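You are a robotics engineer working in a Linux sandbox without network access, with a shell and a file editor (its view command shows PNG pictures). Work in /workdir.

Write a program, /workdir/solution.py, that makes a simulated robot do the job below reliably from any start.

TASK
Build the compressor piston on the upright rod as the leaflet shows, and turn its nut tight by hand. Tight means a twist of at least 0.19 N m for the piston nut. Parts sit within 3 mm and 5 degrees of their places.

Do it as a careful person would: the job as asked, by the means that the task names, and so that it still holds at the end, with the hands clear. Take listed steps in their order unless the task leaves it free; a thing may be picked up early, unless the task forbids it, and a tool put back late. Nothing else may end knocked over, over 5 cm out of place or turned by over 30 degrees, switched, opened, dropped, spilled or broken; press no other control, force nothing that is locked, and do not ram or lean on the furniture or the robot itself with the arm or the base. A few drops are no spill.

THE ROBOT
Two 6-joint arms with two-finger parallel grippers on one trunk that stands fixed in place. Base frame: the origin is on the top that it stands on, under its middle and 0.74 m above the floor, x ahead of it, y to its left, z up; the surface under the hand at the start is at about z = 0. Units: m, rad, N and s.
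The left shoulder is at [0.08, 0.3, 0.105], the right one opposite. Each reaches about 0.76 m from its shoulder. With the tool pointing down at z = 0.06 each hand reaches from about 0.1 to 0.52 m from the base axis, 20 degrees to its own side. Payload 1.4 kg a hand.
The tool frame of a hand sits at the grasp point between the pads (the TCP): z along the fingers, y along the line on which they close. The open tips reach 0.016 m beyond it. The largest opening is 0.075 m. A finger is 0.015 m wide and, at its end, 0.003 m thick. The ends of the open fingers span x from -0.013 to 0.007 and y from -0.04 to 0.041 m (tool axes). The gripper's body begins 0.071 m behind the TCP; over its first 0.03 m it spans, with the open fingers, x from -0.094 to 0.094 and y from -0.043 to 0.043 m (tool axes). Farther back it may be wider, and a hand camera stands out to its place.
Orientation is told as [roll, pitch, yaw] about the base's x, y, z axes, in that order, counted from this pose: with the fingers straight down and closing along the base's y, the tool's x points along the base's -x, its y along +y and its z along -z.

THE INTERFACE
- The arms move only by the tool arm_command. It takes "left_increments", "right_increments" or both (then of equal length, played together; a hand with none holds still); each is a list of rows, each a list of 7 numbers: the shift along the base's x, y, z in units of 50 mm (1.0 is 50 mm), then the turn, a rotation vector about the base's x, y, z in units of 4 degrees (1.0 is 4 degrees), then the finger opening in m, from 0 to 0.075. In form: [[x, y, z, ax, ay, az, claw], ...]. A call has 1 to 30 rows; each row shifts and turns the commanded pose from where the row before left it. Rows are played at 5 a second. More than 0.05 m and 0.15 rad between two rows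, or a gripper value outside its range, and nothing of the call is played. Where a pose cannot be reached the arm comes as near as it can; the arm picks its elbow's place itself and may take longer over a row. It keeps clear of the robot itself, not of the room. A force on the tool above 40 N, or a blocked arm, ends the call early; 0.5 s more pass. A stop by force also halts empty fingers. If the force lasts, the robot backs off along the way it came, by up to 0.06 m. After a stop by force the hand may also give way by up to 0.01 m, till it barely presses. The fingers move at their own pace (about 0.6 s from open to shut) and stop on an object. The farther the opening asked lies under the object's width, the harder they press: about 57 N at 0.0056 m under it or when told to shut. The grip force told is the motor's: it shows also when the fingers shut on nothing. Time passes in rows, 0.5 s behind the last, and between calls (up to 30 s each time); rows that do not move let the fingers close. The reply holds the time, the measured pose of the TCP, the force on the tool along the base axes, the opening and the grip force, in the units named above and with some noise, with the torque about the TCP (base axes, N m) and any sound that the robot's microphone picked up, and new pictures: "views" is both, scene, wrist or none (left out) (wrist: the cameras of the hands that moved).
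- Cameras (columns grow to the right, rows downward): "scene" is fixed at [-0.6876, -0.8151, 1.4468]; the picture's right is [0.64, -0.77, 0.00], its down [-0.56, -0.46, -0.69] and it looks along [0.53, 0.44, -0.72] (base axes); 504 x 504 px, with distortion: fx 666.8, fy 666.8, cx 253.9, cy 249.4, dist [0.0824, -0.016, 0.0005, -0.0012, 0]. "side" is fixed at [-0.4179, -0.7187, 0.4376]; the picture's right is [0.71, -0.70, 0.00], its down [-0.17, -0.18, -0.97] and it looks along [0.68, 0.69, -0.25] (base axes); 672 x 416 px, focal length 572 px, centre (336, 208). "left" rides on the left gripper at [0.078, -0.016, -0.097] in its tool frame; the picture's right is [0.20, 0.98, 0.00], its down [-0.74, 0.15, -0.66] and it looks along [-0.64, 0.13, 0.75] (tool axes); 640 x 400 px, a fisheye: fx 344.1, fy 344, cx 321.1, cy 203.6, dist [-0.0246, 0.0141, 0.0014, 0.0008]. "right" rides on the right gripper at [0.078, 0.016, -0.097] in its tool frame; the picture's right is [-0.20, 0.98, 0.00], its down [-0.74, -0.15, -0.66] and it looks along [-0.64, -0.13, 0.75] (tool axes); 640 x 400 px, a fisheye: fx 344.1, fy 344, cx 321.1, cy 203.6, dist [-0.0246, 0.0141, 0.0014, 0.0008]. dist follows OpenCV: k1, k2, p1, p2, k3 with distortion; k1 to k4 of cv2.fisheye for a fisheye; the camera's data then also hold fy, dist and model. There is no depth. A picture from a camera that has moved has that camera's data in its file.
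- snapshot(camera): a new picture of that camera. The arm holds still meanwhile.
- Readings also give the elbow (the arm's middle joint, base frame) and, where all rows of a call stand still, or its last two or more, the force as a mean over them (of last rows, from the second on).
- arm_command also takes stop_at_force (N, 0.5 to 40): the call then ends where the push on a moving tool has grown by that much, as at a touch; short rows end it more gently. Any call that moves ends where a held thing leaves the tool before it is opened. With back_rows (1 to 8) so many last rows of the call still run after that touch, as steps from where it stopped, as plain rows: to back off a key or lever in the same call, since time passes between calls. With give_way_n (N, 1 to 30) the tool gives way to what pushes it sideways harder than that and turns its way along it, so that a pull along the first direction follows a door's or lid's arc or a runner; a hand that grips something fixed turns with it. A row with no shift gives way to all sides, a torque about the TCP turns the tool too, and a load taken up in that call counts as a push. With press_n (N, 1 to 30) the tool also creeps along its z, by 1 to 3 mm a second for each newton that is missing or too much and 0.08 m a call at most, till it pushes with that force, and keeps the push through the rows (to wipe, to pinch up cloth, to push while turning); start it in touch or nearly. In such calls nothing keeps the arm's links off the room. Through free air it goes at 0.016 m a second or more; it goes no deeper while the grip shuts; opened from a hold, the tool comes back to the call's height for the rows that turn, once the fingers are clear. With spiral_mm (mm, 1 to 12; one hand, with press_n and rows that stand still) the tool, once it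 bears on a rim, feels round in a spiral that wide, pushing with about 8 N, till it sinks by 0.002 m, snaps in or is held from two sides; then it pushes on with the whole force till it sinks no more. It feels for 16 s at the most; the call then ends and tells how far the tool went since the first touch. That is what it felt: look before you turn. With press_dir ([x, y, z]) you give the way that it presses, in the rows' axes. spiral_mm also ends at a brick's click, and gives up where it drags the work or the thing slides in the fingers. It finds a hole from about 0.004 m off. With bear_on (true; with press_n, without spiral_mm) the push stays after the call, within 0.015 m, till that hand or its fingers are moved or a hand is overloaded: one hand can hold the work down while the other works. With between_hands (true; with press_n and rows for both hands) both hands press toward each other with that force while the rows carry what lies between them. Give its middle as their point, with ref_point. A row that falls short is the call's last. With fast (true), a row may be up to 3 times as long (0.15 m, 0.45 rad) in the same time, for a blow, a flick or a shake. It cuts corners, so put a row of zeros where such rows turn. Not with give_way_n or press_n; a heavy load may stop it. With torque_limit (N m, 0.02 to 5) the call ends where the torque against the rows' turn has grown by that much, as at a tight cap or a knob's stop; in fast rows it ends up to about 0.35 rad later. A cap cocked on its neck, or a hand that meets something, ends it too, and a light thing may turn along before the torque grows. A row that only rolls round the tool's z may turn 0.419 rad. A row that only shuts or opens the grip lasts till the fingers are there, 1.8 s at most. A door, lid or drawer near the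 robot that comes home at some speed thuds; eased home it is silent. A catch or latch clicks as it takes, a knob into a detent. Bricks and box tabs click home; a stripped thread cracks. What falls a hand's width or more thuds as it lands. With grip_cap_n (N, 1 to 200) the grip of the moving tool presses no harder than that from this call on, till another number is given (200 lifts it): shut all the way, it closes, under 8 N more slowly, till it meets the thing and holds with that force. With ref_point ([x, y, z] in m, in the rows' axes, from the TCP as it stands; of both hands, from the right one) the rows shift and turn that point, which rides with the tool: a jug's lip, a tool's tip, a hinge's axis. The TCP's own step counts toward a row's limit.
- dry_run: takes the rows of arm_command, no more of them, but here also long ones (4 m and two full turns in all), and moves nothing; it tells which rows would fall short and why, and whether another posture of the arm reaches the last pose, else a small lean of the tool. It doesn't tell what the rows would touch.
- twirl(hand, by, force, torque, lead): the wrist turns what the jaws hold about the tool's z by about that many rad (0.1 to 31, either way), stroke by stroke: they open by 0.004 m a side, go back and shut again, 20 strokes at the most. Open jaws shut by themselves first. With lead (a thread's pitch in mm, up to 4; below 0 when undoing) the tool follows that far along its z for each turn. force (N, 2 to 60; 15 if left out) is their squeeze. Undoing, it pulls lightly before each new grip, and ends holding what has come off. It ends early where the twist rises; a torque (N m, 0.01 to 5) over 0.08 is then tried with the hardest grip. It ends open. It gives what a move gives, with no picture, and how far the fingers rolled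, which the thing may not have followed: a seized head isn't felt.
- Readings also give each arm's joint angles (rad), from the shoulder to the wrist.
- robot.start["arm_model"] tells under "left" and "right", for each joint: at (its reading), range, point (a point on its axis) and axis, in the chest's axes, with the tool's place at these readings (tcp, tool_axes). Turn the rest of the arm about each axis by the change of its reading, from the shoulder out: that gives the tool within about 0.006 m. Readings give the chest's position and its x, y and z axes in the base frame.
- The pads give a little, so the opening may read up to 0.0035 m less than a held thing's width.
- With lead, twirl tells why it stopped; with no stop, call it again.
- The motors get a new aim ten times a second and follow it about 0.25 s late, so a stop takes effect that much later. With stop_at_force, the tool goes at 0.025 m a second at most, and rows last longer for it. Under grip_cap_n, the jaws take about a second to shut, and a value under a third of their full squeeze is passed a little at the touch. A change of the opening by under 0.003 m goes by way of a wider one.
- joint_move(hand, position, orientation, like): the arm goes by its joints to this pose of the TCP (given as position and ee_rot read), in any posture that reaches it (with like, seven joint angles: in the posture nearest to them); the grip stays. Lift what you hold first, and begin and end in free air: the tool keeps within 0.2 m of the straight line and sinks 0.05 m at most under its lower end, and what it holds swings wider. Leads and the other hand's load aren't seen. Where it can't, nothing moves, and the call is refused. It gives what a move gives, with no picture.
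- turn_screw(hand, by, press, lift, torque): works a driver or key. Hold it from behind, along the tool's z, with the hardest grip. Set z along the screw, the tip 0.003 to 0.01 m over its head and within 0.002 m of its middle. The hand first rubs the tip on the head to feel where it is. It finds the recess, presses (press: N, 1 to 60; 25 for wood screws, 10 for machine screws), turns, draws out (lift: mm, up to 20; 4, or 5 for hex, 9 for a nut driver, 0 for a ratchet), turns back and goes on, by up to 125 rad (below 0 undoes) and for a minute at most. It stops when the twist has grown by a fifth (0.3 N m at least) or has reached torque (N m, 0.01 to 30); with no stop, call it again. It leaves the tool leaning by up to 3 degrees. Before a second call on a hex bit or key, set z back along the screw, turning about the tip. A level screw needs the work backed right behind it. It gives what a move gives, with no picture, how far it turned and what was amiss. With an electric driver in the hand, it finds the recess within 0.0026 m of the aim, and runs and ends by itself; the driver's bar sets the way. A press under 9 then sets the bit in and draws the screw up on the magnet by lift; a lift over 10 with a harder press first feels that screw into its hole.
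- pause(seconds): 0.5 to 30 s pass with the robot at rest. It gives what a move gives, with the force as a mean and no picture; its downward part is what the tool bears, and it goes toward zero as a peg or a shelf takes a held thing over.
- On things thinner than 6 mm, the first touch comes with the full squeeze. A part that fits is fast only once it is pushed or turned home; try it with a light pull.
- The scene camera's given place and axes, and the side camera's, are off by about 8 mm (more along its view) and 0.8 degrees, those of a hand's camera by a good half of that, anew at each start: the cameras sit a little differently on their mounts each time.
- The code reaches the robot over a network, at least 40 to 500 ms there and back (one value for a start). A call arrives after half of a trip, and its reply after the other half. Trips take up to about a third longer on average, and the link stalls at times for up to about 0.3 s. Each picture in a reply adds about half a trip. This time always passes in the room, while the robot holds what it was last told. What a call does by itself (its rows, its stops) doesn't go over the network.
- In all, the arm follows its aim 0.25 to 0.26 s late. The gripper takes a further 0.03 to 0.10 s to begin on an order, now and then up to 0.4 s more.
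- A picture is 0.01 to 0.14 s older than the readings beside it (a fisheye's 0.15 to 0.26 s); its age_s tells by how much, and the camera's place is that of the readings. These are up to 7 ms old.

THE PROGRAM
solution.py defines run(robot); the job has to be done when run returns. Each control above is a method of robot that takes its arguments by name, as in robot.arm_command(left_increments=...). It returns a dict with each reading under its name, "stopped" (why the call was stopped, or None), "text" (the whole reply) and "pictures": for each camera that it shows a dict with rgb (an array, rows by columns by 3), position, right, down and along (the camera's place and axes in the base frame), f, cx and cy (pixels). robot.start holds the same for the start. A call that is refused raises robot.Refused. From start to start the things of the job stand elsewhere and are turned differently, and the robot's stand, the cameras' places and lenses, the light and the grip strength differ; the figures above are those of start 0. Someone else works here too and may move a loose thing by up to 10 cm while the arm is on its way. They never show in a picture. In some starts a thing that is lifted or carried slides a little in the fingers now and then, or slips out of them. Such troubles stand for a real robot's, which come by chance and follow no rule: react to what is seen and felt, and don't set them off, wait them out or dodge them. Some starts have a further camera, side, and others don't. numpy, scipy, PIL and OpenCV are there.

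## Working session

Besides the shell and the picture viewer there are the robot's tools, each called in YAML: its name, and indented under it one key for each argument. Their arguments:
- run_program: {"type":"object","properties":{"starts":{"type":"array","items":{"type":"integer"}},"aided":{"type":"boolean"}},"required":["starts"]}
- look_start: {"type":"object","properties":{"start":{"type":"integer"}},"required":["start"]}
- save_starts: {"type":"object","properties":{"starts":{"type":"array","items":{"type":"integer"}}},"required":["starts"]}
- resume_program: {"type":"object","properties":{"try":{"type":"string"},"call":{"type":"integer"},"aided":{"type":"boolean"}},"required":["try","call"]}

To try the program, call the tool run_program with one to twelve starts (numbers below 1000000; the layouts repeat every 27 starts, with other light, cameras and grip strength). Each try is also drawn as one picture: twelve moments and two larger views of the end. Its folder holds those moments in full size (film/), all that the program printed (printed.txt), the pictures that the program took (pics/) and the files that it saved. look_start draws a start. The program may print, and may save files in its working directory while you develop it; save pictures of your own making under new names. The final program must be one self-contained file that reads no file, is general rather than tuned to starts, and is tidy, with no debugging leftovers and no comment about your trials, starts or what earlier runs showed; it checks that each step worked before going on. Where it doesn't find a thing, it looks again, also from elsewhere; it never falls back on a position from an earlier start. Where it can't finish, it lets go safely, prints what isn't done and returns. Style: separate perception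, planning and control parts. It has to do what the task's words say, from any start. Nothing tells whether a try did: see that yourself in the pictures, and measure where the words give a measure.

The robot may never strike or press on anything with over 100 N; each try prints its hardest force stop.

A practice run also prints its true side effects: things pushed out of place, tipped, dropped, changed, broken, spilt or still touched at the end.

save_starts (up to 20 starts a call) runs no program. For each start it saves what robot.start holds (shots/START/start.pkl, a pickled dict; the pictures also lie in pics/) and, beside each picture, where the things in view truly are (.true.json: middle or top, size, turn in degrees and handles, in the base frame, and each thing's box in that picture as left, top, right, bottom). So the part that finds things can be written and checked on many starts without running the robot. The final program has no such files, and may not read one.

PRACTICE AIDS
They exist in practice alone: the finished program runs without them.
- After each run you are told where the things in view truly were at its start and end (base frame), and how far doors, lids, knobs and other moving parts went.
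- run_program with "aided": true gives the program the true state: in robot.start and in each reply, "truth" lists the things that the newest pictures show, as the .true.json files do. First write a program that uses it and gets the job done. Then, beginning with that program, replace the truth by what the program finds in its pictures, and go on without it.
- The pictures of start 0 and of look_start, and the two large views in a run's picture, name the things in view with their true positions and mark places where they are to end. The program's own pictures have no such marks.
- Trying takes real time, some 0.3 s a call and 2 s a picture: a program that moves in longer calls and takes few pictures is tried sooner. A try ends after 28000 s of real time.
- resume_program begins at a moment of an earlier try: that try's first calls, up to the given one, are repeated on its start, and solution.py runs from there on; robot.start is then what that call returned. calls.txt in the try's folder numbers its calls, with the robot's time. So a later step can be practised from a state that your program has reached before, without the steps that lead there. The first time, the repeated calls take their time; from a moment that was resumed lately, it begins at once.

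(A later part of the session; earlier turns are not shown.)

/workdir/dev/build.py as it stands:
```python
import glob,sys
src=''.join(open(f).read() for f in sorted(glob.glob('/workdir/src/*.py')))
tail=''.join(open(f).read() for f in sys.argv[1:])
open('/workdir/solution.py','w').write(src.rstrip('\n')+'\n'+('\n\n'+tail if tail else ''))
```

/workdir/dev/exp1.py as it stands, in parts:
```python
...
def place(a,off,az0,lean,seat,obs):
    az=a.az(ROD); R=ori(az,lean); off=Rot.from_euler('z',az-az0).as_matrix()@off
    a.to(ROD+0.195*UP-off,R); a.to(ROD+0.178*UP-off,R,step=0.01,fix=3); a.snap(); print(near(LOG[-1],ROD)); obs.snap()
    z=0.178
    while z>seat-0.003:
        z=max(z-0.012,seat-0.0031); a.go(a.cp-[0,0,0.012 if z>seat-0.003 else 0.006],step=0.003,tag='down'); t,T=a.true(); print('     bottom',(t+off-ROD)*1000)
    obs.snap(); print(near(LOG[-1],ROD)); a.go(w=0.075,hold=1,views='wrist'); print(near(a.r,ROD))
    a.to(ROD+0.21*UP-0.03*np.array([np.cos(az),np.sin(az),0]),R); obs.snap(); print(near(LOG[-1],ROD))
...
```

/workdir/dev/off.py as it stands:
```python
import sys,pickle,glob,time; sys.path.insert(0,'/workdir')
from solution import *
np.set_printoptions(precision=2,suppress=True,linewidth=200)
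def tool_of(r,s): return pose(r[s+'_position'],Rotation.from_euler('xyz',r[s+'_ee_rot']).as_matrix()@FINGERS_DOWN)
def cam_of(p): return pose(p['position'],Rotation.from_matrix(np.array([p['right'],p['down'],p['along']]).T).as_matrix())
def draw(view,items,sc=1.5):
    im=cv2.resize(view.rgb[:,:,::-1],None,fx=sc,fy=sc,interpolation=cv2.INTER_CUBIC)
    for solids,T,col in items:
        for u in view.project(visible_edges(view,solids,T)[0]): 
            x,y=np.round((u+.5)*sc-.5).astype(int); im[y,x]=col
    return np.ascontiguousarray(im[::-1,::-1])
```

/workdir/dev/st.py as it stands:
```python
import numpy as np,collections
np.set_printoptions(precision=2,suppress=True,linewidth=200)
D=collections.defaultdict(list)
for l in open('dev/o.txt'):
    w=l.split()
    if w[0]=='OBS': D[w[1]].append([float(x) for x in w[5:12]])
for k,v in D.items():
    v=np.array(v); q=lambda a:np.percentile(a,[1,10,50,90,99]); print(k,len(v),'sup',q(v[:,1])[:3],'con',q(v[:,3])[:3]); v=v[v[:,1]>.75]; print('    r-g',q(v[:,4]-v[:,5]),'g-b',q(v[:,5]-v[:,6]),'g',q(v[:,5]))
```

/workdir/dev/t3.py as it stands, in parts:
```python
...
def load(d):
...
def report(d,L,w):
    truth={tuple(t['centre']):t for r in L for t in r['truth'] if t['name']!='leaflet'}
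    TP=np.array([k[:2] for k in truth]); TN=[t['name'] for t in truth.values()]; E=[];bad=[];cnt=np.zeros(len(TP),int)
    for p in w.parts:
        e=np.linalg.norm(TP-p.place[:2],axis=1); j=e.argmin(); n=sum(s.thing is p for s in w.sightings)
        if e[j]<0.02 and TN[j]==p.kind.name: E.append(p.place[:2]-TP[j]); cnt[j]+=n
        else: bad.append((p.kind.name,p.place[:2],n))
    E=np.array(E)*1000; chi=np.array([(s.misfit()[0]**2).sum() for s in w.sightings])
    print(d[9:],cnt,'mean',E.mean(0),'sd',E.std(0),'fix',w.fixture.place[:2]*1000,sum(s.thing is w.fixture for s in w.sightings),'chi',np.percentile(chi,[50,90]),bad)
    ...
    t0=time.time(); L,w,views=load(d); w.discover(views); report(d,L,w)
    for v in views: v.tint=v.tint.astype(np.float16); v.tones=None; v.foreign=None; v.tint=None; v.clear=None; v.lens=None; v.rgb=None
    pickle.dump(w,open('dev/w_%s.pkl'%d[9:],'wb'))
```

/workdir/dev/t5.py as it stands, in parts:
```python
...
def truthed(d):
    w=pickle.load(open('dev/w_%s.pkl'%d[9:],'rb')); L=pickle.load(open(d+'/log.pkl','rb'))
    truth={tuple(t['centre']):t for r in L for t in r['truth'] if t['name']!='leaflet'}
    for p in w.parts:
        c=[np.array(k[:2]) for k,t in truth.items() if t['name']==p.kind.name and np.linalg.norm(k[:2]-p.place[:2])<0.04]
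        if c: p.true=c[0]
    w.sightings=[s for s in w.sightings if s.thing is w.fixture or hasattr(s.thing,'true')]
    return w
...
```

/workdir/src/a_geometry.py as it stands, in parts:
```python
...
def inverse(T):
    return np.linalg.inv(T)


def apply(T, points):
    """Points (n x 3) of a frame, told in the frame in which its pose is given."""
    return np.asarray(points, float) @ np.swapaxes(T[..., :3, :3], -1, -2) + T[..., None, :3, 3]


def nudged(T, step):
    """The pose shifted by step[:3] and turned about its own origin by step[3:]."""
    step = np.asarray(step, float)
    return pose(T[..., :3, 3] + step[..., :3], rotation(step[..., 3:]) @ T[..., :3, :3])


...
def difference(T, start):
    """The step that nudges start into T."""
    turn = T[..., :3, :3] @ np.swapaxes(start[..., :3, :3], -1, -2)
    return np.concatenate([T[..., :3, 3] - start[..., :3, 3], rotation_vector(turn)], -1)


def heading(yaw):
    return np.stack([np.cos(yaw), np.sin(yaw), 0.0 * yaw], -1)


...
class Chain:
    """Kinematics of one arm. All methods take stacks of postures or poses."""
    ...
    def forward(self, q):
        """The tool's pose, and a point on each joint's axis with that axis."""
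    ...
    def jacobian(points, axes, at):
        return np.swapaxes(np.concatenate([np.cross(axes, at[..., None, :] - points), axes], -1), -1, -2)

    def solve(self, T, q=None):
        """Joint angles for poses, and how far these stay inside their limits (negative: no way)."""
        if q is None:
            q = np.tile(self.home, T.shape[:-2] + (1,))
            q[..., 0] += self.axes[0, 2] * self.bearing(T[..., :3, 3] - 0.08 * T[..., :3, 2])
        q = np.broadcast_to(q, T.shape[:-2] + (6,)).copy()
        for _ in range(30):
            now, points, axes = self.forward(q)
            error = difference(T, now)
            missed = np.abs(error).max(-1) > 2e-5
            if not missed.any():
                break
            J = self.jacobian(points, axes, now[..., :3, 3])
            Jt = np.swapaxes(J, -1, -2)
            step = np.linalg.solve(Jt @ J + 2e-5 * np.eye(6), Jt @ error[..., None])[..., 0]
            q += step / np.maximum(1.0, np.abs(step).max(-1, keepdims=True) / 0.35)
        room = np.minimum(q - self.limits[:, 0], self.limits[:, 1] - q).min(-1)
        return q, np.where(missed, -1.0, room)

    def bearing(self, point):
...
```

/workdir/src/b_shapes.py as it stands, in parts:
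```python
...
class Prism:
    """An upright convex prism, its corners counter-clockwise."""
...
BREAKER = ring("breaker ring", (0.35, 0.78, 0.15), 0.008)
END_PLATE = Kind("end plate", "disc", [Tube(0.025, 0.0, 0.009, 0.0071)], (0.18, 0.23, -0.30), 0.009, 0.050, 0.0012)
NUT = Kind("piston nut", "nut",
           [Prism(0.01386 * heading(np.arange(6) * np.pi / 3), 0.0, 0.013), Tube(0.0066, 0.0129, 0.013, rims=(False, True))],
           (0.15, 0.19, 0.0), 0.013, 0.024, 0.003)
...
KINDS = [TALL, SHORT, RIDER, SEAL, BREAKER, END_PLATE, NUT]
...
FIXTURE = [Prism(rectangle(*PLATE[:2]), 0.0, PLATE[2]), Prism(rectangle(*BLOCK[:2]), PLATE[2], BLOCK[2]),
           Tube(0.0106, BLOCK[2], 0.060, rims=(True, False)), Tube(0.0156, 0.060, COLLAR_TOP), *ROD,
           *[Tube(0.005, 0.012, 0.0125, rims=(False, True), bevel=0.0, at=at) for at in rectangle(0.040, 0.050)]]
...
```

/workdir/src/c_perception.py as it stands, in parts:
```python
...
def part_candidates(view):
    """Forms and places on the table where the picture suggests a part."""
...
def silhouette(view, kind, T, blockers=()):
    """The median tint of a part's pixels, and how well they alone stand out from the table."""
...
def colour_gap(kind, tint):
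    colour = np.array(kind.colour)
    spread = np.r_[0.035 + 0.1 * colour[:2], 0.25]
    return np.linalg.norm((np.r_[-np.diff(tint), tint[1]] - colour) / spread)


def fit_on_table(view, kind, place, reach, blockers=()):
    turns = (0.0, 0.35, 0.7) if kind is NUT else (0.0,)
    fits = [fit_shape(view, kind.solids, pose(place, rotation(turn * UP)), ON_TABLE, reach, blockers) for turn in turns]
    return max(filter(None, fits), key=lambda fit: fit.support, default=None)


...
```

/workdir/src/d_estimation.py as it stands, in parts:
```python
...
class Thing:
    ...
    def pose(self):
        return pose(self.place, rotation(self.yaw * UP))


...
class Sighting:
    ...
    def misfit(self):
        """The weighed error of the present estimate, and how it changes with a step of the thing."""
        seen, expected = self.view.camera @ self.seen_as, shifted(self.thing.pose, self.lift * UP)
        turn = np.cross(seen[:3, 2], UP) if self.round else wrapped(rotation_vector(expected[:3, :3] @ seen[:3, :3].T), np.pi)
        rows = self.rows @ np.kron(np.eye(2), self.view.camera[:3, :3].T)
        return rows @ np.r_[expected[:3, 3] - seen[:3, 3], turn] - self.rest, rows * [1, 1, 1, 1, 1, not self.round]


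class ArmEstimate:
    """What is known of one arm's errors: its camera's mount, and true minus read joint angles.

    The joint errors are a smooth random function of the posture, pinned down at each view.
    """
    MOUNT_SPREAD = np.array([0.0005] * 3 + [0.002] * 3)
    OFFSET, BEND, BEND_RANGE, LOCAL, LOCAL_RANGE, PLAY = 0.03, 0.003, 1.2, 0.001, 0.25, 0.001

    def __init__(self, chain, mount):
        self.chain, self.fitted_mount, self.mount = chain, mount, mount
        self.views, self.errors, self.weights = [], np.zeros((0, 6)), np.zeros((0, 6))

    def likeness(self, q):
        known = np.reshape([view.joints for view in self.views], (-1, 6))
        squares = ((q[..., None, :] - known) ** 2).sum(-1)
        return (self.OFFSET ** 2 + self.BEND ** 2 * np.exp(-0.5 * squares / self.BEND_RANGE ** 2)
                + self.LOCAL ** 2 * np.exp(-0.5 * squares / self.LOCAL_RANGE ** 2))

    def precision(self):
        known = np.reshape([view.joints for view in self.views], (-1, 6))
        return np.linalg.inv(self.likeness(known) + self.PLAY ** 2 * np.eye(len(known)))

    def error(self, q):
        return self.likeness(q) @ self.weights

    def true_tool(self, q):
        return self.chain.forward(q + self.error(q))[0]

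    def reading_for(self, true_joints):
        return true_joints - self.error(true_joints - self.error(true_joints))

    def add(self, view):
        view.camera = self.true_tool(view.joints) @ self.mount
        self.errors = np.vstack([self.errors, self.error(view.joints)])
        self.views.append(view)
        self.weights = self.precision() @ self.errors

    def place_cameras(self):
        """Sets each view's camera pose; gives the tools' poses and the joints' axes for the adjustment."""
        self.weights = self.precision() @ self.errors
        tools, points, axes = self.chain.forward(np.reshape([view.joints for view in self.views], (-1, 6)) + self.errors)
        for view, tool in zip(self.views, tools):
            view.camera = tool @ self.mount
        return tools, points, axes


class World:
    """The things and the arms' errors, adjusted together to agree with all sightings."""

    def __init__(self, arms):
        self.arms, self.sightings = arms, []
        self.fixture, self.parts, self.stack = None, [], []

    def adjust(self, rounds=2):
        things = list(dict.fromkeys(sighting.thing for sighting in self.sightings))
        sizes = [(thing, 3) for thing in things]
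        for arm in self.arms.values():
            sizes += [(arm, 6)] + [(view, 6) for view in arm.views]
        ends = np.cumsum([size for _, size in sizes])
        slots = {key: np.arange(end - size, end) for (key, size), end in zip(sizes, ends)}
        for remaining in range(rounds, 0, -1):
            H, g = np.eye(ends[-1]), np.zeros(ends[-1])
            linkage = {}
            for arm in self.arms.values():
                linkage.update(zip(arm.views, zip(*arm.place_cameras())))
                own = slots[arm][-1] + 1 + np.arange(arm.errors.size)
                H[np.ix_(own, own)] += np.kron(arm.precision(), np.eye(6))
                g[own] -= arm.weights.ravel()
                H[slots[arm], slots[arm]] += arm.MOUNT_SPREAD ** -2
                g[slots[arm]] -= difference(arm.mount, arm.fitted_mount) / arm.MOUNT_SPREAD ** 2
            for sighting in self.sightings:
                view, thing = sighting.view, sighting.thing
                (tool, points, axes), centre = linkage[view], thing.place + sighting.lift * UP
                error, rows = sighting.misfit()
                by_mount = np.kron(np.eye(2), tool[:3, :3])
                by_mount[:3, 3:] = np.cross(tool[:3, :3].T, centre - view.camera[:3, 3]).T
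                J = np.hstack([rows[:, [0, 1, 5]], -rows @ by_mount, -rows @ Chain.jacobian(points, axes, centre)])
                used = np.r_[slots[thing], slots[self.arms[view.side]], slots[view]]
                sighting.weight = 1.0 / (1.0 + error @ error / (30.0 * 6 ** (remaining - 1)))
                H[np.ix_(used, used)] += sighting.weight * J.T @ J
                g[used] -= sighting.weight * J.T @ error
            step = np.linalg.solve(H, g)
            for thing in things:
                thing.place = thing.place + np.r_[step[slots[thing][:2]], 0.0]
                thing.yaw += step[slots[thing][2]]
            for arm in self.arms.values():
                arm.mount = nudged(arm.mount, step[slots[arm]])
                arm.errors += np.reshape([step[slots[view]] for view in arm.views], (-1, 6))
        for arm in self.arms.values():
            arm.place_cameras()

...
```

```bash
cd /workdir; cat > dev/t6.py <<'E'
from t5 import *
ArmEstimate.MOUNT_SPREAD=np.array([1e-5]*6); ArmEstimate.PLAY=0.03
data=[]
for d in sorted(glob.glob('runs/006_start*')):
    w=truthed(d); w.sightings=[s for s in w.sightings if s.thing.kind is not NUT]; w.fixture.true=np.round((w.fixture.place[:2]-[.035,0])/.05)*.05+[.035,0]
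    w.fixture.true=np.array({'0':(.285,-.05),'1':(.285,-.05),'10':(.335,0),'11':(.335,.2),'12':(.285,.05),'14':(.335,.05),'17':(.335,-.05),'2':(.335,.05),'3':(.335,0),'4':(.335,.05),'5':(.335,0),'8':(.335,-.05)}[d[14:]])
    pinned(w,6)
    for s,a in w.arms.items():
        rows=[]
        for v in a.views:
            H=np.zeros((6,6)); c=v.camera[:3,3]; n=0
            for g in w.sightings:
                if g.view is v:
                    e,r=g.misfit(); A=np.eye(6); A[:3,3:]=np.cross(np.eye(3),g.thing.place-c).T; H+=g.weight*(r@A).T@(r@A); n+=1
            if n<3: continue
            tool,pts,ax=a.chain.forward(v.joints); cam0=tool@a.fitted_mount
            rows.append((difference(v.camera,cam0),H,tool,pts,ax,cam0[:3,3],v.joints))
        data.append((d[9:],s,rows))
pickle.dump(data,open('dev/t6.pkl','wb'))
E
cat > dev/t7.py <<'E'
from off import *
data=pickle.load(open('dev/t6.pkl','rb'))
def about(o,c,R=np.eye(3)):
    A=np.kron(np.eye(2),R); A[:3,3:]=np.cross(R.T,c-o).T; return A
def cols(row,s):
    e,H,tool,P,ax,c,q=row; Jq=Chain.jacobian(P,ax,c)
    ms=[(1.4,(P[1]+P[2])/2,1),(1.0,(P[2]+P[3])/2,2),(.45,P[4],3),(.4,P[5],4),(.6,(P[5]*2+tool[:3,3])/3,5)]
    tau=np.array([sum(ax[j]@np.cross(x-P[j],[0,0,-9.81*m]) for m,x,l in ms if l>=j) for j in range(6)])
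    u=lambda v:np.r_[v/np.linalg.norm(v),0,0,0]
    return dict(q=(Jq,[.03]*6),mount=(about(c,c,tool[:3,:3]),[.0015]*3+[.003]*3),baseT=(np.eye(6)[:,:3],[.005]*3),baseR=(about(P[0],c)[:,3:5],[.01]*2),sag=((Jq*tau)[:,1:5],[.003,.003,.01,.01]),
      link=(np.c_[u(P[2]-P[1]),u(P[3]-P[2]),u(P[4]-P[3])],[.003]*3),gain=(Jq*(q-[0,.45,1.3,1.3,1.57,0]),[.01]*6))
for names in (['q','mount'],['q','mount','sag'],['q','mount','link'],['q','mount','gain'],['q','mount','baseR'],['q','mount','baseT'],['q','mount','baseT','baseR'],['q','mount','baseT','sag'],['q','mount','baseT','link'],['q','mount','baseT','gain'],['mount','baseT','baseR']):
    tot=0;X=[];RES=[];n=0
    for d,s,rows in data:
        A=[];b=[]
        for r in rows:
            C=cols(r,s); W=np.linalg.cholesky(np.linalg.inv(np.linalg.inv(r[1])+np.diag([.0003**2]*3+[.0007**2]*3))).T; A.append(W@np.hstack([C[k][0] for k in names])); b.append(W@r[0])
        pr=np.concatenate([C[k][1] for k in names]); A=np.vstack(A)*pr; b=np.concatenate(b); S=A@A.T+np.eye(len(b)); tot+=b@np.linalg.solve(S,b)+np.linalg.slogdet(S)[1]; n+=len(b)
        x=A.T@np.linalg.solve(S,b)*pr; X.append(x); RES+=[r[0]-np.hstack([cols(r,s)[k][0] for k in names])@x for r in rows]
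    X=np.array(X)*1000; print(names,round(tot),n,'res',np.median(np.abs(RES),0)*1483); 
    if len(names)>2: print('     L',X[0::2].mean(0)[6:],'\n     R',X[1::2].mean(0)[6:],'\n     sd',X.std(0))
    if names==['q','mount','baseT']: print(X[:,12:].reshape(-1,6))
E
python dev/t6.py; python dev/t7.py
```

```text
['q', 'mount'] 23265 780 res [2.19 2.29 1.72 5.33 7.94 5.53]
['q', 'mount', 'sag'] 19606 780 res [2.17 2.36 1.41 4.89 7.36 5.72]
     L [ 1.57 -0.76  0.96 11.34  7.45  0.19 -3.1  -0.69 11.43 -8.28] 
     R [ 0.32  3.71  0.15 -4.99  6.52 -1.81 -1.97  1.29  9.57 -6.53] 
     sd [12.46 43.54 22.79 19.91 23.59 43.01  4.6   3.13  1.86 17.39  9.15  1.68  4.16  3.37  6.83  9.11]
['q', 'mount', 'link'] 20925 780 res [1.97 2.25 1.67 5.84 7.74 5.69]
     L [ 1.92 -0.68 -0.53  9.8   7.73  0.13 -2.24  1.99  2.28] 
     R [ 0.48  3.82 -0.23 -4.7   6.51 -1.87 -4.89  0.45 -0.16] 
     sd [12.93 14.25 21.17 31.21 23.81 43.39  6.92  3.31  1.43 15.85  7.81  1.79  4.28  7.34  5.12]
['q', 'mount', 'gain'] 17542 780 res [1.74 2.14 1.49 5.35 7.72 4.75]
     L [  0.48  -0.72   0.43  10.15   9.21   0.26  -1.76 -18.61  -8.37   3.85  -0.74  -6.65] 
     R [ -0.02   3.03  -0.36  -5.74   8.56  -1.46   4.13 -19.65 -12.47   0.7   -1.46 -12.26] 
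     sd [11.75 21.55 22.86 22.4  22.4  42.7   2.4   2.68  1.38 15.21  8.47  1.43 12.42 19.14  7.15 11.16  3.49 22.14]
['q', 'mount', 'baseR'] 19070 780 res [1.89 2.56 1.39 3.67 4.94 4.22]
     L [  1.33   1.26  -0.2    4.8    5.03  -0.75   4.   -12.11] 
     R [  1.56   1.6   -0.92   4.09   1.21  -0.69  -4.92 -14.48] 
     sd [13.51 22.63 19.8  19.87 24.84 41.85  2.95  2.11  1.7  15.39 12.8   1.26  6.56  6.48]
['q', 'mount', 'baseT'] 8852 780 res [1.69 1.51 1.35 5.79 7.48 5.23]
     L [-0.16 -1.64 -1.07  3.76  5.94  0.76  3.58  0.14 -7.82] 
     R [-0.57  2.81 -0.71 -5.14  6.55 -1.35  0.3  -0.39 -6.7 ] 
     sd [ 9.74  9.5  13.47 32.83 23.17 45.26  1.07  2.56  1.1   5.99  4.9   1.3   7.83  2.44  3.11]
[[ -5.13  -0.87  -9.63  -6.29   0.81  -1.92]
 [  0.27  -2.19  -4.94   3.25  -1.91 -10.81]
 [  7.57   5.   -11.41  -1.42   5.07  -4.77]
 [ -8.47   3.9   -5.15   4.61   1.03  -1.4 ]
 [  3.35   0.23  -5.59  10.32   1.13 -12.83]
 [  5.87  -3.78  -6.19 -19.12  -2.23  -2.64]
 [  1.66  -0.1   -5.75   9.13  -0.75 -10.57]
 [ 10.37   0.36 -10.97  -9.15  -0.24  -5.07]
 [ -1.09  -3.85  -6.92  -3.22  -2.54  -6.11]
 [ 18.83   1.56 -11.78   2.34  -4.14  -7.29]
 [  8.18   0.08  -6.25   4.09  -1.47  -8.46]
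 [  1.56   1.36  -9.25   9.01   0.62  -8.5 ]]
['q', 'mount', 'baseT', 'baseR'] 4388 780 res [0.83 0.65 1.07 2.5  3.87 3.7 ]
     L [  0.71   0.03  -1.29  -3.69   0.32  -0.12   3.99   0.99  -7.69   3.07 -14.32] 
     R [  0.78   0.97  -0.93   3.16   0.68  -0.35   0.34  -1.21  -6.6   -3.54 -16.12] 
     sd [10.01  7.54  9.47 33.13 24.98 43.76  0.68  0.7   1.01  4.2   1.81  0.52  7.77  2.77  3.05  5.33  6.55]
['q', 'mount', 'baseT', 'sag'] 8197 780 res [1.41 1.23 1.37 4.79 6.65 5.11]
     L [-0.07 -1.7   0.11  4.35  5.82  0.78  3.49  0.25 -0.83 -2.12  0.43 10.32 -5.23] 
     R [-0.03  2.78 -0.04 -5.39  5.82 -1.3   0.04 -0.49  0.23 -2.62  1.44  9.19 -5.81] 
     sd [ 9.55 14.16 16.11 31.93 22.89 45.36  0.87  2.52  0.77  6.24  4.55  1.26  7.82  2.56  3.67  3.25  2.34  6.16  4.62]
['q', 'mount', 'baseT', 'link'] 8830 780 res [1.71 1.55 1.37 5.86 7.73 5.24]
     L [-0.48 -1.66 -0.64  3.61  6.34  0.79  3.67  0.21 -6.65 -0.9  -0.11 -1.22] 
     R [-0.39  2.91 -0.51 -4.99  6.5  -1.39  0.3  -0.57 -6.01 -0.74  0.69 -0.85] 
     sd [ 9.78  9.35 12.28 30.09 23.18 45.2   0.99  2.59  0.6   5.94  5.13  1.32  7.88  2.53  3.57  1.98  1.28  1.78]
['q', 'mount', 'baseT', 'gain'] 7863 780 res [1.51 1.46 1.3  5.65 6.72 4.74]
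     L [ -0.47  -1.26  -0.61   4.4    6.59   0.58   4.51  -0.46  -6.06   5.36 -10.47  -5.24   0.29  -1.31 -15.92] 
     R [ -0.56   2.22  -0.46  -5.53   6.53  -1.05   1.52   0.57  -5.17   7.22 -14.11  -4.57   0.2   -1.16 -19.25] 
     sd [ 9.77 12.42 13.1  32.75 22.96 45.2   0.95  2.    0.78  6.27  4.45  1.05  7.84  2.73  2.95  5.03 13.54  4.97  6.22  2.44 10.71]
['mount', 'baseT', 'baseR'] 17053 780 res [1.1  0.91 1.34 5.18 4.26 4.62]
     L [ 2.62  1.37 -5.26  4.79 -7.81] 
     R [  0.49  -0.54  -4.95  -4.3  -12.92] 
     sd [ 3.91  5.73  3.85 20.01 24.06 46.44  5.6   3.03  2.18  8.06  8.59]
```

```bash
cd /workdir; cat > dev/t8.py <<'E'
from off import *
data=pickle.load(open('dev/t6.pkl','rb'))
def about(o,c,R=np.eye(3)):
    A=np.kron(np.eye(2),R); A[:3,3:]=np.cross(R.T,c-o).T; return A
LQ={}
for d,s,rows in data:
    L=pickle.load(open('runs/006_%s/log.pkl'%d,'rb')); Q=np.array([r[s+'_joint angles'] for r in L])[:,[0,1,3,4,5,6]]; LQ[d,s]=Q
def cols(row,s,d):
    e,H,tool,P,ax,c,q=row; Jq=Chain.jacobian(P,ax,c); Q=LQ[d,s]; i=np.abs(Q-q).sum(1).argmin(); dq=np.sign(Q[i]-Q[max(i-1,0)])
    ms=[(1.4,(P[1]+P[2])/2,1),(1.0,(P[2]+P[3])/2,2),(.45,P[4],3),(.4,P[5],4),(.6,(P[5]*2+tool[:3,3])/3,5)]
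    tau=np.array([sum(ax[j]@np.cross(x-P[j],[0,0,-9.81*m]) for m,x,l in ms if l>=j) for j in range(6)])
    u=lambda v:np.r_[v/np.linalg.norm(v),0,0,0]
    tw=[]
    for j in range(1,5):
        b=np.cross(ax[j],ax[0] if j<4 else ax[3]); b/=np.linalg.norm(b); tw.append(about(P[j],c,np.c_[b,np.cross(ax[j],b),ax[j]])[:,:5])
    return dict(q=(Jq,[.03]*6),mount=(about(c,c,tool[:3,:3]),[.001]*3+[.003]*3),base=(about(P[0],c)[:,:5],[.007]*3+[.012]*2),sag=((Jq*tau)[:,1:5],[.003,.003,.01,.01]),
      link=(np.c_[u(P[2]-P[1]),u(P[3]-P[2]),u(P[4]-P[3])],[.003]*3),gain=(Jq*(q-[0,.45,1.3,1.3,1.57,0]),[.01]*6),back=(Jq*dq,[.003]*6),tsign=((Jq*np.tanh(tau/.05))[:,1:],[.003]*5),twist=(np.hstack(tw),([.003]*3+[.01]*2)*4),
      tcprot=(about(tool[:3,3],c)[:,3:],[.02]*3),quad=(Jq*(q-[0,.45,1.3,1.3,1.57,0])**2,[.01]*6)),i
for extra in ([],['sag'],['link'],['gain'],['back'],['tsign'],['twist'],['tcprot'],['gain','quad'],['sag','back'],['sag','twist'],['tcprot','sag']):
    names=['q','mount','base']+extra; tot=0;X=[];RES=[];n=0;I=[]
    for d,s,rows in data:
        A=[];b=[];F=[]
        for r in rows:
            C,i=cols(r,s,d); I.append((s=='left',i)); W=np.linalg.cholesky(np.linalg.inv(np.linalg.inv(r[1])+np.diag([.0003**2]*3+[.0007**2]*3))).T; F.append(np.hstack([C[k][0] for k in names])); A.append(W@F[-1]); b.append(W@r[0])
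        pr=np.concatenate([C[k][1] for k in names]); A=np.vstack(A)*pr; b=np.concatenate(b); S=A@A.T+np.eye(len(b)); tot+=b@np.linalg.solve(S,b)+np.linalg.slogdet(S)[1]; n+=len(b)
        x=A.T@np.linalg.solve(S,b)*pr; X.append(x); RES+=[r[0]-f@x for r,f in zip(rows,F)]
    X=np.array(X)*1000; print(extra,round(tot),n,'res',np.median(np.abs(RES),0)*1483)
    if len(extra)==1 and extra!=['twist']: print('     L',X[0::2].mean(0)[17:],'R',X[1::2].mean(0)[17:],'sd',X.std(0)[17:])
    if not extra:
        I=np.array(I); RES=np.array(RES)*1000
        for i in range(9):
            m=(I[:,0]==1)&(I[:,1]==i)
            if m.sum()>1: print('   ',i,m.sum(),RES[m].mean(0),RES[m].std(0))
E
python dev/t8.py
```

```text
[] 4373 780 res [0.84 0.64 1.05 2.54 3.83 3.67]
    0 5 [ 0.31  0.32 -0.42 -0.94  1.41 -2.52] [1.28 0.64 0.63 1.02 5.26 1.6 ]
    1 3 [ 1.25  0.2   1.13 -0.23  8.45 -0.75] [0.77 0.2  0.82 1.3  2.65 1.5 ]
    2 4 [ 0.14  0.64 -1.17 -1.03 -2.1  -3.6 ] [0.91 0.96 1.42 3.18 4.87 1.84]
    3 11 [-0.3   0.19 -0.36 -0.44 -2.36  2.29] [0.43 0.62 0.57 1.89 2.58 2.19]
    4 12 [ 0.17  0.02 -0.33 -0.3  -0.34  1.44] [0.39 0.47 0.6  1.57 2.09 1.64]
    5 12 [-0.72  0.36 -0.47 -2.49 -2.67  2.52] [0.52 0.68 0.56 3.07 1.32 1.56]
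    6 10 [ 0.84 -0.17  0.94  2.73  1.87 -4.51] [1.12 0.55 0.94 2.03 2.77 1.05]
    7 9 [ 1.23 -0.01  1.37  0.99  6.12 -2.55] [0.72 0.84 0.61 2.1  3.03 2.25]
['sag'] 3894 780 res [0.61 0.65 0.65 2.08 2.33 3.55]
     L [ 1.43  0.65  9.61 -0.8 ] R [ 2.05  0.25  8.04 -1.06] sd [1.23 1.26 4.56 1.24]
['link'] 4330 780 res [0.91 0.67 1.12 2.53 3.79 3.62]
     L [-1.56 -0.15 -2.39] R [-1.44  0.15 -2.07] sd [1.99 0.95 1.54]
['gain'] 3823 780 res [0.58 0.55 0.96 2.26 2.9  2.19]
     L [ 0.39  3.55 -6.91 -4.51  0.21 -7.42] R [  2.12   6.63  -5.65  -3.48   0.1  -10.42] sd [3.79 5.18 3.82 6.85 0.84 7.84]
['back'] 3246 780 res [0.46 0.62 1.   1.95 2.28 1.73]
     L [-1.88  0.33 -1.36 -1.05  0.17 -1.68] R [-1.87  0.46 -1.03 -0.92  0.29 -1.8 ] sd [0.95 0.58 0.69 0.9  0.89 1.13]
['tsign'] 4330 780 res [0.83 0.62 0.96 2.43 3.55 3.67]
     L [ 0.07 -0.21  1.51 -0.5  -0.23] R [ 0.12 -0.23  1.16 -0.72 -0.2 ] sd [0.07 0.09 2.19 1.37 0.27]
['twist'] 3560 780 res [0.84 0.66 0.9  2.13 3.5  2.2 ]
['tcprot'] 4351 780 res [0.89 0.73 0.99 2.4  4.4  3.39]
     L [ 0.22 -3.98  6.79] R [ -1.66  -4.89 -10.2 ] sd [ 7.73  2.65 11.08]
['gain', 'quad'] 3779 780 res [0.64 0.61 0.98 2.2  2.9  2.12]
['sag', 'back'] 3086 780 res [0.45 0.53 0.68 1.28 1.74 1.79]
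['sag', 'twist'] 3333 780 res [0.49 0.59 0.65 1.88 1.9  2.21]
['tcprot', 'sag'] 3917 780 res [0.6  0.63 0.62 1.78 2.64 3.42]
```

```bash
cd /workdir; python - <<'E'
s=open('src/d_estimation.py').read()
a=s.index("class ArmEstimate"); b=s.index("class World")
s=s[:a]+'''class ArmEstimate:
    """What is known of one arm's errors: its stand, its camera's mount, and true minus read joint angles.

    The joint errors are a smooth random function of the posture, pinned down at each view.
    """
    SPREAD = np.array([0.0007] * 3 + [0.002] * 3 + [0.007] * 3 + [0.015, 0.015, 0.002])
    OFFSET, BEND, BEND_RANGE, LOCAL, LOCAL_RANGE, PLAY = 0.03, 0.005, 1.2, 0.0012, 0.25, 0.0015

    def __init__(self, chain, mount):
        self.chain, self.fitted_mount = chain, mount
        self.rigid = np.zeros(12)
        self.views, self.errors, self.weights = [], np.zeros((0, 6)), np.zeros((0, 6))

    @property
    def mount(self):
        return nudged(self.fitted_mount, self.rigid[:6])

    @property
    def stand(self):
        return nudged(pose(self.chain.base), self.rigid[6:]) @ pose(-self.chain.base)

    @property
    def postures(self):
        return np.reshape([view.joints for view in self.views], (-1, 6))

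    def likeness(self, q):
        squares = ((q[..., None, :] - self.postures) ** 2).sum(-1)
        return (self.OFFSET ** 2 + self.BEND ** 2 * np.exp(-0.5 * squares / self.BEND_RANGE ** 2)
                + self.LOCAL ** 2 * np.exp(-0.5 * squares / self.LOCAL_RANGE ** 2))

    def precision(self):
        return np.linalg.inv(self.likeness(self.postures) + self.PLAY ** 2 * np.eye(len(self.views)))

    def error(self, q):
        return self.likeness(q) @ self.weights

    def linkage(self, true_joints):
        """The true pose of the tool, with the joints' points and axes."""
        tool, points, axes = self.chain.forward(true_joints)
        return self.stand @ tool, apply(self.stand, points), axes @ self.stand[:3, :3].T

    def true_tool(self, q):
        return self.linkage(q + self.error(q))[0]

    def solve(self, tool, q=None):
        """The joint readings that put the tool truly at a pose, and their room within the limits."""
        true_joints, room = self.chain.solve(inverse(self.stand) @ tool, q)
        q = true_joints - self.error(true_joints - self.error(true_joints))
        return q, np.where(room > -1.0, self.chain.room(q), -1.0)

    def add(self, view):
        view.camera = self.true_tool(view.joints) @ self.mount
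        self.errors = np.vstack([self.errors, self.error(view.joints)])
        self.views.append(view)
        self.weights = self.precision() @ self.errors

    def place_cameras(self):
        """Sets the camera's pose in every view, and gives the linkage at each."""
        self.weights = self.precision() @ self.errors
        linkages = dict(zip(self.views, zip(*self.linkage(self.postures + self.errors))))
        for view, (tool, _, _) in linkages.items():
            view.camera = tool @ self.mount
        return linkages


'''+s[b:]
s=s.replace("sizes += [(arm, 6)]","sizes += [(arm, 12)]").replace("linkage.update(zip(arm.views, zip(*arm.place_cameras())))","linkage.update(arm.place_cameras())")
s=s.replace("arm.MOUNT_SPREAD ** -2","arm.SPREAD ** -2").replace("difference(arm.mount, arm.fitted_mount) / arm.MOUNT_SPREAD ** 2","arm.rigid / arm.SPREAD ** 2")
s=s.replace('''                by_mount = np.kron(np.eye(2), tool[:3, :3])
                by_mount[:3, 3:] = np.cross(tool[:3, :3].T, centre - view.camera[:3, 3]).T
                J = np.hstack([rows[:, [0, 1, 5]], -rows @ by_mount, -rows @ Chain.jacobian(points, axes, centre)])
                used = np.r_[slots[thing], slots[self.arms[view.side]], slots[view]]
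''','''                arm = self.arms[view.side]
                moves = [lever(tool[:3, :3], centre - view.camera[:3, 3]), lever(np.eye(3), centre - arm.chain.base),
                         Chain.jacobian(points, axes, centre)]
                J = np.hstack([rows[:, [0, 1, 5]], -rows @ np.hstack(moves)])
                used = np.r_[slots[thing], slots[arm], slots[view]]
''').replace("arm.mount = nudged(arm.mount, step[slots[arm]])","arm.rigid += step[slots[arm]]")
s=s.replace('''class World:''','''def lever(axes, arm):
    """How a step given in these axes moves a pose that lies an arm's length from its centre."""
    effect = np.kron(np.eye(2), axes)
    effect[:3, 3:] = np.cross(axes.T, arm).T
    return effect


class World:''')
open('src/d_estimation.py','w').write(s)
s=open('src/a_geometry.py').read()
s=s.replace('''        room = np.minimum(q - self.limits[:, 0], self.limits[:, 1] - q).min(-1)
        return q, np.where(missed, -1.0, room)
''','''        return q, np.where(missed, -1.0, self.room(q))

    def room(self, q):
        return np.minimum(q - self.limits[:, 0], self.limits[:, 1] - q).min(-1)
''')
open('src/a_geometry.py','w').write(s)
s=open('src/b_shapes.py').read()
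s=s.replace("Prism(0.01386 * heading(np.arange(6) * np.pi / 3), 0.0, 0.013)","Prism(0.0136 * heading(np.arange(6) * np.pi / 3), 0.0004, 0.0126)")
open('src/b_shapes.py','w').write(s)
s=open('dev/t3.py').read()
s=s.replace("    E=np.array(E)*1000;","    E=np.array(E)*1000; XY=np.array(XY); XY-=XY.mean(0); tq=XY[:,::-1]*[-1,1]; sc=(E*XY).sum()/(XY**2).sum(); E=E-tq*(E*tq).sum()/(tq**2).sum(); print('scale %.1f'%sc,end=' ');").replace("E=[];bad","XY=[];E=[];bad").replace("cnt[j]+=n","cnt[j]+=n; XY.append(TP[j])").replace("e[j]<0.02","e[j]<0.03")
s=s.replace("    for v in views: v.tint=","""    tr=[t for t in {tuple(t['centre']):t for r in L for t in r['truth'] if t['name']!='leaflet'}.values()]
    off=np.median([min((p.place-t['centre'] for t in tr),key=np.linalg.norm) for p in w.parts],0)*[1,1,0]
    for v in views:
        for t in tr:
            k=[k for k in KINDS if k.name==t['name']][0]; P=np.array(t['centre'])*[1,1,0]+off; o=P-v.camera[:3,3]
            if np.linalg.norm(o)>.5 or o@v.camera[:3,2]<.5*np.linalg.norm(o): continue
            f=fit_on_table(v,k,P,5,[(FIXTURE[:6],w.fixture.pose)])
            if f and f.seen>.7 and np.linalg.norm(f.pose[:3,3]-P)<.015:
                tint,con=silhouette(v,k,f.pose); print('OBS',k.name.replace(' ','_'),d[9:],v.side,0,'%.3f %.2f %.2f %.2f'%(np.linalg.norm(o),f.support,f.seen,con),'%.2f %.2f %.2f'%tuple(tint))
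    for v in views: v.tint=""")
open('dev/t3.py','w').write(s)
E
python dev/build.py; export OMP_NUM_THREADS=1; time (python dev/t3.py 0 > dev/o0.txt 2>&1 & python dev/t3.py 1 > dev/o1.txt 2>&1; wait); cat dev/o0.txt dev/o1.txt > dev/o.txt; grep -v OBS dev/o.txt; python dev/st.py
```

```text
scale -2.8 start0 [4 3 7 6 5 5 6 6 6 4 3 1] mean [2.3  1.59] sd [0.81 0.42] fix [287.54 -48.23] 7 chi [2.61 8.74] []
scale 0.0 start10 [4 4 3 3 6 4 4 3 3 4 5 4] mean [-3.48 -3.88] sd [0.29 0.24] fix [331.28  -4.02] 10 chi [1.6  4.75] []
scale 0.0 start12 [5 6 3 1 5 4 6 4 6 1 6 3] mean [-7.52 -2.47] sd [0.54 0.5 ] fix [278.13  48.02] 8 chi [1.72 5.65] [('end plate', array([0.39, 0.03]), 2)]
scale -1.0 start17 [5 7 4 3 2 2 3 7 4 5 3 1] mean [-7.99 -1.6 ] sd [0.56 0.39] fix [327.11 -51.51] 9 chi [1.6  5.37] []
scale 0.1 start3 [7 2 6 4 4 3 4 0 4 6 3 5] mean [1.57 5.24] sd [0.48 0.5 ] fix [337.67   5.16] 10 chi [1.77 5.11] [('end plate', array([0.46, 0.03]), 1)]
scale -0.4 start5 [5 5 6 6 3 3 4 4 6 2 3 7] mean [-7.38 -0.98] sd [0.53 0.39] fix [327.74  -1.05] 10 chi [1.99 4.95] [('piston nut', array([ 0.38, -0.14]), 0)]
scale 0.4 start1 [6 2 6 4 3 3 6 0 3 7 0 8] mean [-4.16  3.36] sd [0.56 0.46] fix [281.41 -46.71] 8 chi [2.22 7.78] [('end plate', array([0.46, 0.14]), 4)]
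scale -1.1 start11 [5 6 4 2 6 1 7 4 4 6 3 2] mean [ 3.14 -7.5 ] sd [0.91 0.79] fix [338.87 191.53] 6 chi [1.77 6.03] []
scale -2.3 start14 [4 5 4 2 4 2 4 0 5 4 8 7] mean [ 3.57 10.76] sd [0.56 0.78] fix [339.5   60.71] 11 chi [2.46 9.19] [('rider band', array([0.32, 0.33]), 3)]
scale -1.7 start2 [4 5 6 2 3 3 5 0 6 7 3 6] mean [-5.4   6.17] sd [0.48 0.52] fix [330.93  56.17] 9 chi [1.98 7.08] [('end plate', array([0.51, 0.37]), 2)]
scale -0.6 start4 [5 3 6 3 7 6 4 0 4 6 4 8] mean [-13.55   4.42] sd [0.35 0.34] fix [322.07  54.25] 9 chi [1.98 5.77] [('end plate', array([ 0.45, -0.04]), 1)]
scale -0.4 start8 [4 4 3 3 6 7 7 2 2 4 4 5] mean [-6.34 -4.4 ] sd [0.43 0.29] fix [328.48 -54.66] 9 chi [1.94 3.59] []
breaker_ring 61 sup [0.54 0.84 0.94] con [0.77 0.88 0.99]
    r-g [0.2  0.26 0.35 0.38 0.39] g-b [0.58 0.66 0.79 0.87 0.89] g [-0.29 -0.03  0.16  0.33  0.5 ]
short_carrier 206 sup [0.31 0.79 0.88] con [0.56 0.84 0.97]
    r-g [0.14 0.16 0.18 0.19 0.2 ] g-b [0.22 0.24 0.25 0.27 0.28] g [0.2  0.27 0.39 0.56 0.71]
end_plate 48 sup [0.87 0.89 0.95] con [0.73 0.92 0.98]
    r-g [0.15 0.17 0.18 0.2  0.2 ] g-b [0.21 0.22 0.23 0.25 0.26] g [-0.51 -0.48 -0.29 -0.04  0.03]
tall_carrier 133 sup [0.43 0.79 0.9 ] con [0.77 0.91 1.  ]
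    r-g [0.7  0.8  0.89 0.95 0.98] g-b [0.21 0.26 0.3  0.33 0.35] g [-0.92 -0.76 -0.6  -0.32 -0.17]
sealing_ring 92 sup [0.55 0.75 0.92] con [0.42 0.85 0.96]
    r-g [0.08 0.11 0.14 0.17 0.18] g-b [0.09 0.11 0.21 0.23 0.24] g [-0.87 -0.72 -0.39 -0.2  -0.15]
rider_band 118 sup [0.44 0.83 0.96] con [0.68 0.87 0.99]
    r-g [0.17 0.22 0.25 0.27 0.28] g-b [0.4  0.41 0.44 0.47 0.5 ] g [-0.11 -0.05  0.1   0.6   0.73]
piston_nut 68 sup [0.59 0.79 0.91] con [0.63 0.75 0.93]
    r-g [0.11 0.12 0.16 0.18 0.19] g-b [0.11 0.15 0.21 0.24 0.25] g [-0.35 -0.25 -0.08  0.18  0.44]
real	3m12.700s
user	6m10.491s
sys	0m1.732s
```

```bash
cd /workdir; cat > dev/t9.py <<'E'
from t3 import *
L,w,views=load('runs/006_start1'); P=np.array([.469,.133,0]); ims=[]
for i,v in enumerate(views):
    for form,place in part_candidates(v):
        if np.linalg.norm(place-P)<.04:
            for k in (BREAKER,END_PLATE):
                if k.form!=form: continue
                f=fit_on_table(v,k,place,4.); t,c=silhouette(v,k,f.pose)
                print(i,form,k.name,place[:2],'g0 %.1f'%colour_gap(k,silhouette(v,k,pose(place))[0]),'sup %.2f seen %.2f con %.2f gap %.1f'%(f.support,f.seen,c,colour_gap(k,t)),t)
E
python dev/t9.py
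```

```text
0 ring breaker ring [0.48 0.13] g0 2.6 sup 0.93 seen 1.00 con 0.97 gap 1.1 [ 0.65  0.29 -0.59]
0 disc end plate [0.48 0.13] g0 2.6 sup 0.59 seen 1.00 con 0.58 gap 2.7 [-0.04 -0.08 -0.3 ]
0 disc end plate [0.48 0.13] g0 2.8 sup 0.75 seen 1.00 con 0.64 gap 3.1 [-0.01 -0.05 -0.35]
1 ring breaker ring [0.49 0.13] g0 3.7 sup 0.95 seen 1.00 con 0.96 gap 1.1 [ 0.59  0.26 -0.62]
1 disc end plate [0.49 0.13] g0 2.6 sup 0.60 seen 1.00 con 0.59 gap 2.2 [-0.08 -0.14 -0.35]
2 ring breaker ring [0.49 0.14] g0 3.5 sup 0.96 seen 0.96 con 0.95 gap 0.5 [ 0.39  0.03 -0.75]
2 disc end plate [0.49 0.14] g0 3.2 sup 0.55 seen 1.00 con 0.59 gap 2.8 [-0.07 -0.14 -0.48]
4 ring breaker ring [0.45 0.14] g0 4.6 sup 0.91 seen 0.57 con 0.88 gap 0.9 [ 0.36 -0.02 -0.75]
4 disc end plate [0.45 0.14] g0 2.1 sup 0.80 seen 0.61 con 0.62 gap 2.7 [-0.07 -0.13 -0.43]
5 ring breaker ring [0.44 0.15] g0 4.9 sup 0.72 seen 1.00 con 0.64 gap 4.8 [-0.08 -0.18 -0.62]
5 disc end plate [0.44 0.15] g0 2.7 sup 0.78 seen 1.00 con 0.56 gap 2.7 [-0.02 -0.12 -0.47]
6 ring breaker ring [0.45 0.13] g0 2.3 sup 0.91 seen 1.00 con 0.86 gap 0.4 [ 0.41  0.06 -0.69]
6 disc end plate [0.45 0.13] g0 3.0 sup 0.79 seen 1.00 con 0.58 gap 2.4 [-0.01 -0.1  -0.43]
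7 ring breaker ring [0.47 0.13] g0 1.3 sup 0.94 seen 1.00 con 0.93 gap 0.8 [ 0.58  0.23 -0.64]
7 disc end plate [0.47 0.13] g0 2.6 sup 0.78 seen 1.00 con 0.62 gap 2.5 [-0.01 -0.07 -0.36]
12 ring breaker ring [0.43 0.12] g0 5.7 sup 1.00 seen 1.00 con 0.93 gap 3.2 [ 0.21 -0.02 -0.5 ]
12 disc end plate [0.43 0.12] g0 2.6 sup 0.90 seen 1.00 con 0.77 gap 1.6 [-0.11 -0.21 -0.47]
16 ring breaker ring [0.46 0.11] g0 5.3 sup 0.95 seen 1.00 con 0.98 gap 0.4 [ 0.43  0.1  -0.67]
16 disc end plate [0.46 0.12] g0 1.7 sup 0.88 seen 1.00 con 0.78 gap 1.8 [-0.03 -0.13 -0.34]
```

```bash
cd /workdir; df -h /workdir | tail -1; python - <<'E'
import pickle,re
D=pickle.load(open('runs/006_start0/dry.pkl','rb'))
print(D[36][3][:700])
for lean,dy,z,t in D:
    m=re.search(r'rows? (\d+)[^\n]{0,90}',t); print(lean,dy,z,m.group(0)[:80] if m else t[:60])
E
```

```text
/dev/vda        252G  2.1G   80G   3% /
left hand would fall short: row 19, 20, 21, 22, 23, 24, 25, 26, 27, 28, 29, 30 (row 19: the arm would meet the robot's body; short by 0.012 m and 0.0 rad; no clear posture reaches the last pose from here)
0 0 0.02 row 21, 22, 23, 24, 25, 26, 27, 28, 29, 30 (row 21: the arm would meet the robot
0 0 0.08 row 25, 26, 27, 28, 29, 30 (row 25: the arm would meet the robot's body; short b
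0 0 0.2 row 1, 2, 3, 4, 5, 6, 7, 8, 9, 10, 11, 12, 13, 14, 15, 16, 17, 18, 19, 20, 21, 2
0 0.5 0.02 row 27, 28, 29, 30 (row 27: the arm would meet the robot's body; short by 0.008 
0 0.5 0.08 row 29, 30 (row 29: the arm would meet the robot's body; short by 0.004 m and 0.
0 0.5 0.2 row 1, 2, 3, 4, 5, 6, 7, 8, 9, 10, 11, 12, 13, 14, 15, 16, 17, 18, 19, 20, 21, 2
0 1.0 0.02 row 26, 27, 28, 29, 30 (row 26: the arm would meet the robot's body; short by 0.
0 1.0 0.08 row 27, 28, 29, 30 (row 27: the arm would meet the robot's body; short by 0.012 
0 1.0 0.2 row 1, 2, 3, 4, 5, 6, 7, 8, 9, 10, 11, 12, 13, 14, 15, 16, 17, 18, 19, 20, 21, 2
0 -0.5 0.02 row 22, 23, 24, 25, 26, 27, 28, 29, 30 (row 22: the arm would meet the robot's b
0 -0.5 0.08 row 26, 27, 28, 29, 30 (row 26: the arm would meet the robot's body; short by 0.
0 -0.5 0.2 row 1, 2, 3, 4, 5, 6, 7, 8, 9, 10, 11, 12, 13, 14, 15, 16, 17, 18, 19, 20, 21, 2
0.3 0 0.02 row 18, 19, 20, 21, 22, 23, 24, 25, 26, 27, 28, 29, 30 (row 18: the arm would me
0.3 0 0.08 row 21, 22, 23, 24, 25, 26, 27, 28, 29, 30 (row 21: the arm would meet the robot
0.3 0 0.2 row 26, 27, 28, 29, 30 (row 26: joint 4 at its end (1 is at the shoulder); short
0.3 0.5 0.02 row 25, 26, 27, 28, 29, 30 (row 25: the arm would meet the robot's body; short b
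0.3 0.5 0.08 row 29, 30 (row 29: the arm would meet the robot's body; short by 0.011 m and 0.
0.3 0.5 0.2 row 24, 25, 26, 27, 28, 29, 30 (row 24: joint 4 at its end (1 is at the shoulder
0.3 1.0 0.02 row 25, 26, 27, 28, 29, 30 (row 25: the arm would meet the robot's body; short b
0.3 1.0 0.08 row 26, 27, 28, 29, 30 (row 26: the arm would meet the robot's body; short by 0.
0.3 1.0 0.2 row 19, 20, 21, 22, 23, 24, 25, 26, 27, 28, 29, 30 (row 19: joint 4 at its end (
0.3 -0.5 0.02 row 20, 21, 22, 23, 24, 25, 26, 27, 28, 29, 30 (row 20: the arm would meet the r
0.3 -0.5 0.08 row 23, 24, 25, 26, 27, 28, 29, 30 (row 23: the arm would meet the robot's body;
0.3 -0.5 0.2 row 24, 25, 26, 27, 28, 29, 30 (row 24: joint 4 at its end (1 is at the shoulder
0.6 0 0.02 row 17, 18, 19, 20, 21, 22, 23, 24, 25, 26, 27, 28, 29, 30 (row 17: the arm woul
0.6 0 0.08 row 17, 18, 19, 20, 21, 22, 23, 24, 25, 26, 27, 28, 29, 30 (row 17: the arm woul
0.6 0 0.2 every row is in reach
0.6 0.5 0.02 row 21, 22, 23, 24, 25, 26, 27, 28, 29, 30 (row 21: the arm would meet the robot
0.6 0.5 0.08 row 27, 28, 29, 30 (row 27: the arm would meet the robot's body; short by 0.006 
0.6 0.5 0.2 row 27, 28, 29, 30 (row 27: joint 4 at its end (1 is at the shoulder); short by 
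0.6 1.0 0.02 row 24, 25, 26, 27, 28, 29, 30 (row 24: the arm would meet the robot's body; sho
0.6 1.0 0.08 row 25, 26, 27, 28, 29, 30 (row 25: the arm would meet the robot's body; short b
0.6 1.0 0.2 row 20, 21, 22, 23, 24, 25, 26, 27, 28, 29, 30 (row 20: joint 4 at its end (1 is
0.6 -0.5 0.02 row 20, 21, 22, 23, 24, 25, 26, 27, 28, 29, 30 (row 20: the arm would meet the r
0.6 -0.5 0.08 row 19, 20, 21, 22, 23, 24, 25, 26, 27, 28, 29, 30 (row 19: the arm would meet t
0.6 -0.5 0.2 row 27, 28, 29, 30 (row 27: joint 4 at its end (1 is at the shoulder); short by 
0.73 0 0.02 row 19, 20, 21, 22, 23, 24, 25, 26, 27, 28, 29, 30 (row 19: the arm would meet t
0.73 0 0.08 row 16, 17, 18, 19, 20, 21, 22, 23, 24, 25, 26, 27, 28, 29, 30 (row 16: the arm 
0.73 0 0.2 every row is in reach
0.73 0.5 0.02 row 21, 22, 23, 24, 25, 26, 27, 28, 29, 30 (row 21: the arm would meet the robot
0.73 0.5 0.08 row 26, 27, 28, 29, 30 (row 26: the arm would meet the robot's body; short by 0.
0.73 0.5 0.2 row 26, 27, 28, 29, 30 (row 26: joint 4 at its end (1 is at the shoulder); short
0.73 1.0 0.02 row 25, 26, 27, 28, 29, 30 (row 25: the arm would meet the robot's body; short b
0.73 1.0 0.08 row 24, 25, 26, 27, 28, 29, 30 (row 24: the arm would meet the robot's body; sho
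0.73 1.0 0.2 row 19, 20, 21, 22, 23, 24, 25, 26, 27, 28, 29, 30 (row 19: joint 4 at its end (
0.73 -0.5 0.02 row 20, 21, 22, 23, 24, 25, 26, 27, 28, 29, 30 (row 20: the arm would meet the r
0.73 -0.5 0.08 row 18, 19, 20, 21, 22, 23, 24, 25, 26, 27, 28, 29, 30 (row 18: the arm would me
0.73 -0.5 0.2 row 26, 27, 28, 29, 30 (row 26: joint 4 at its end (1 is at the shoulder); short
```

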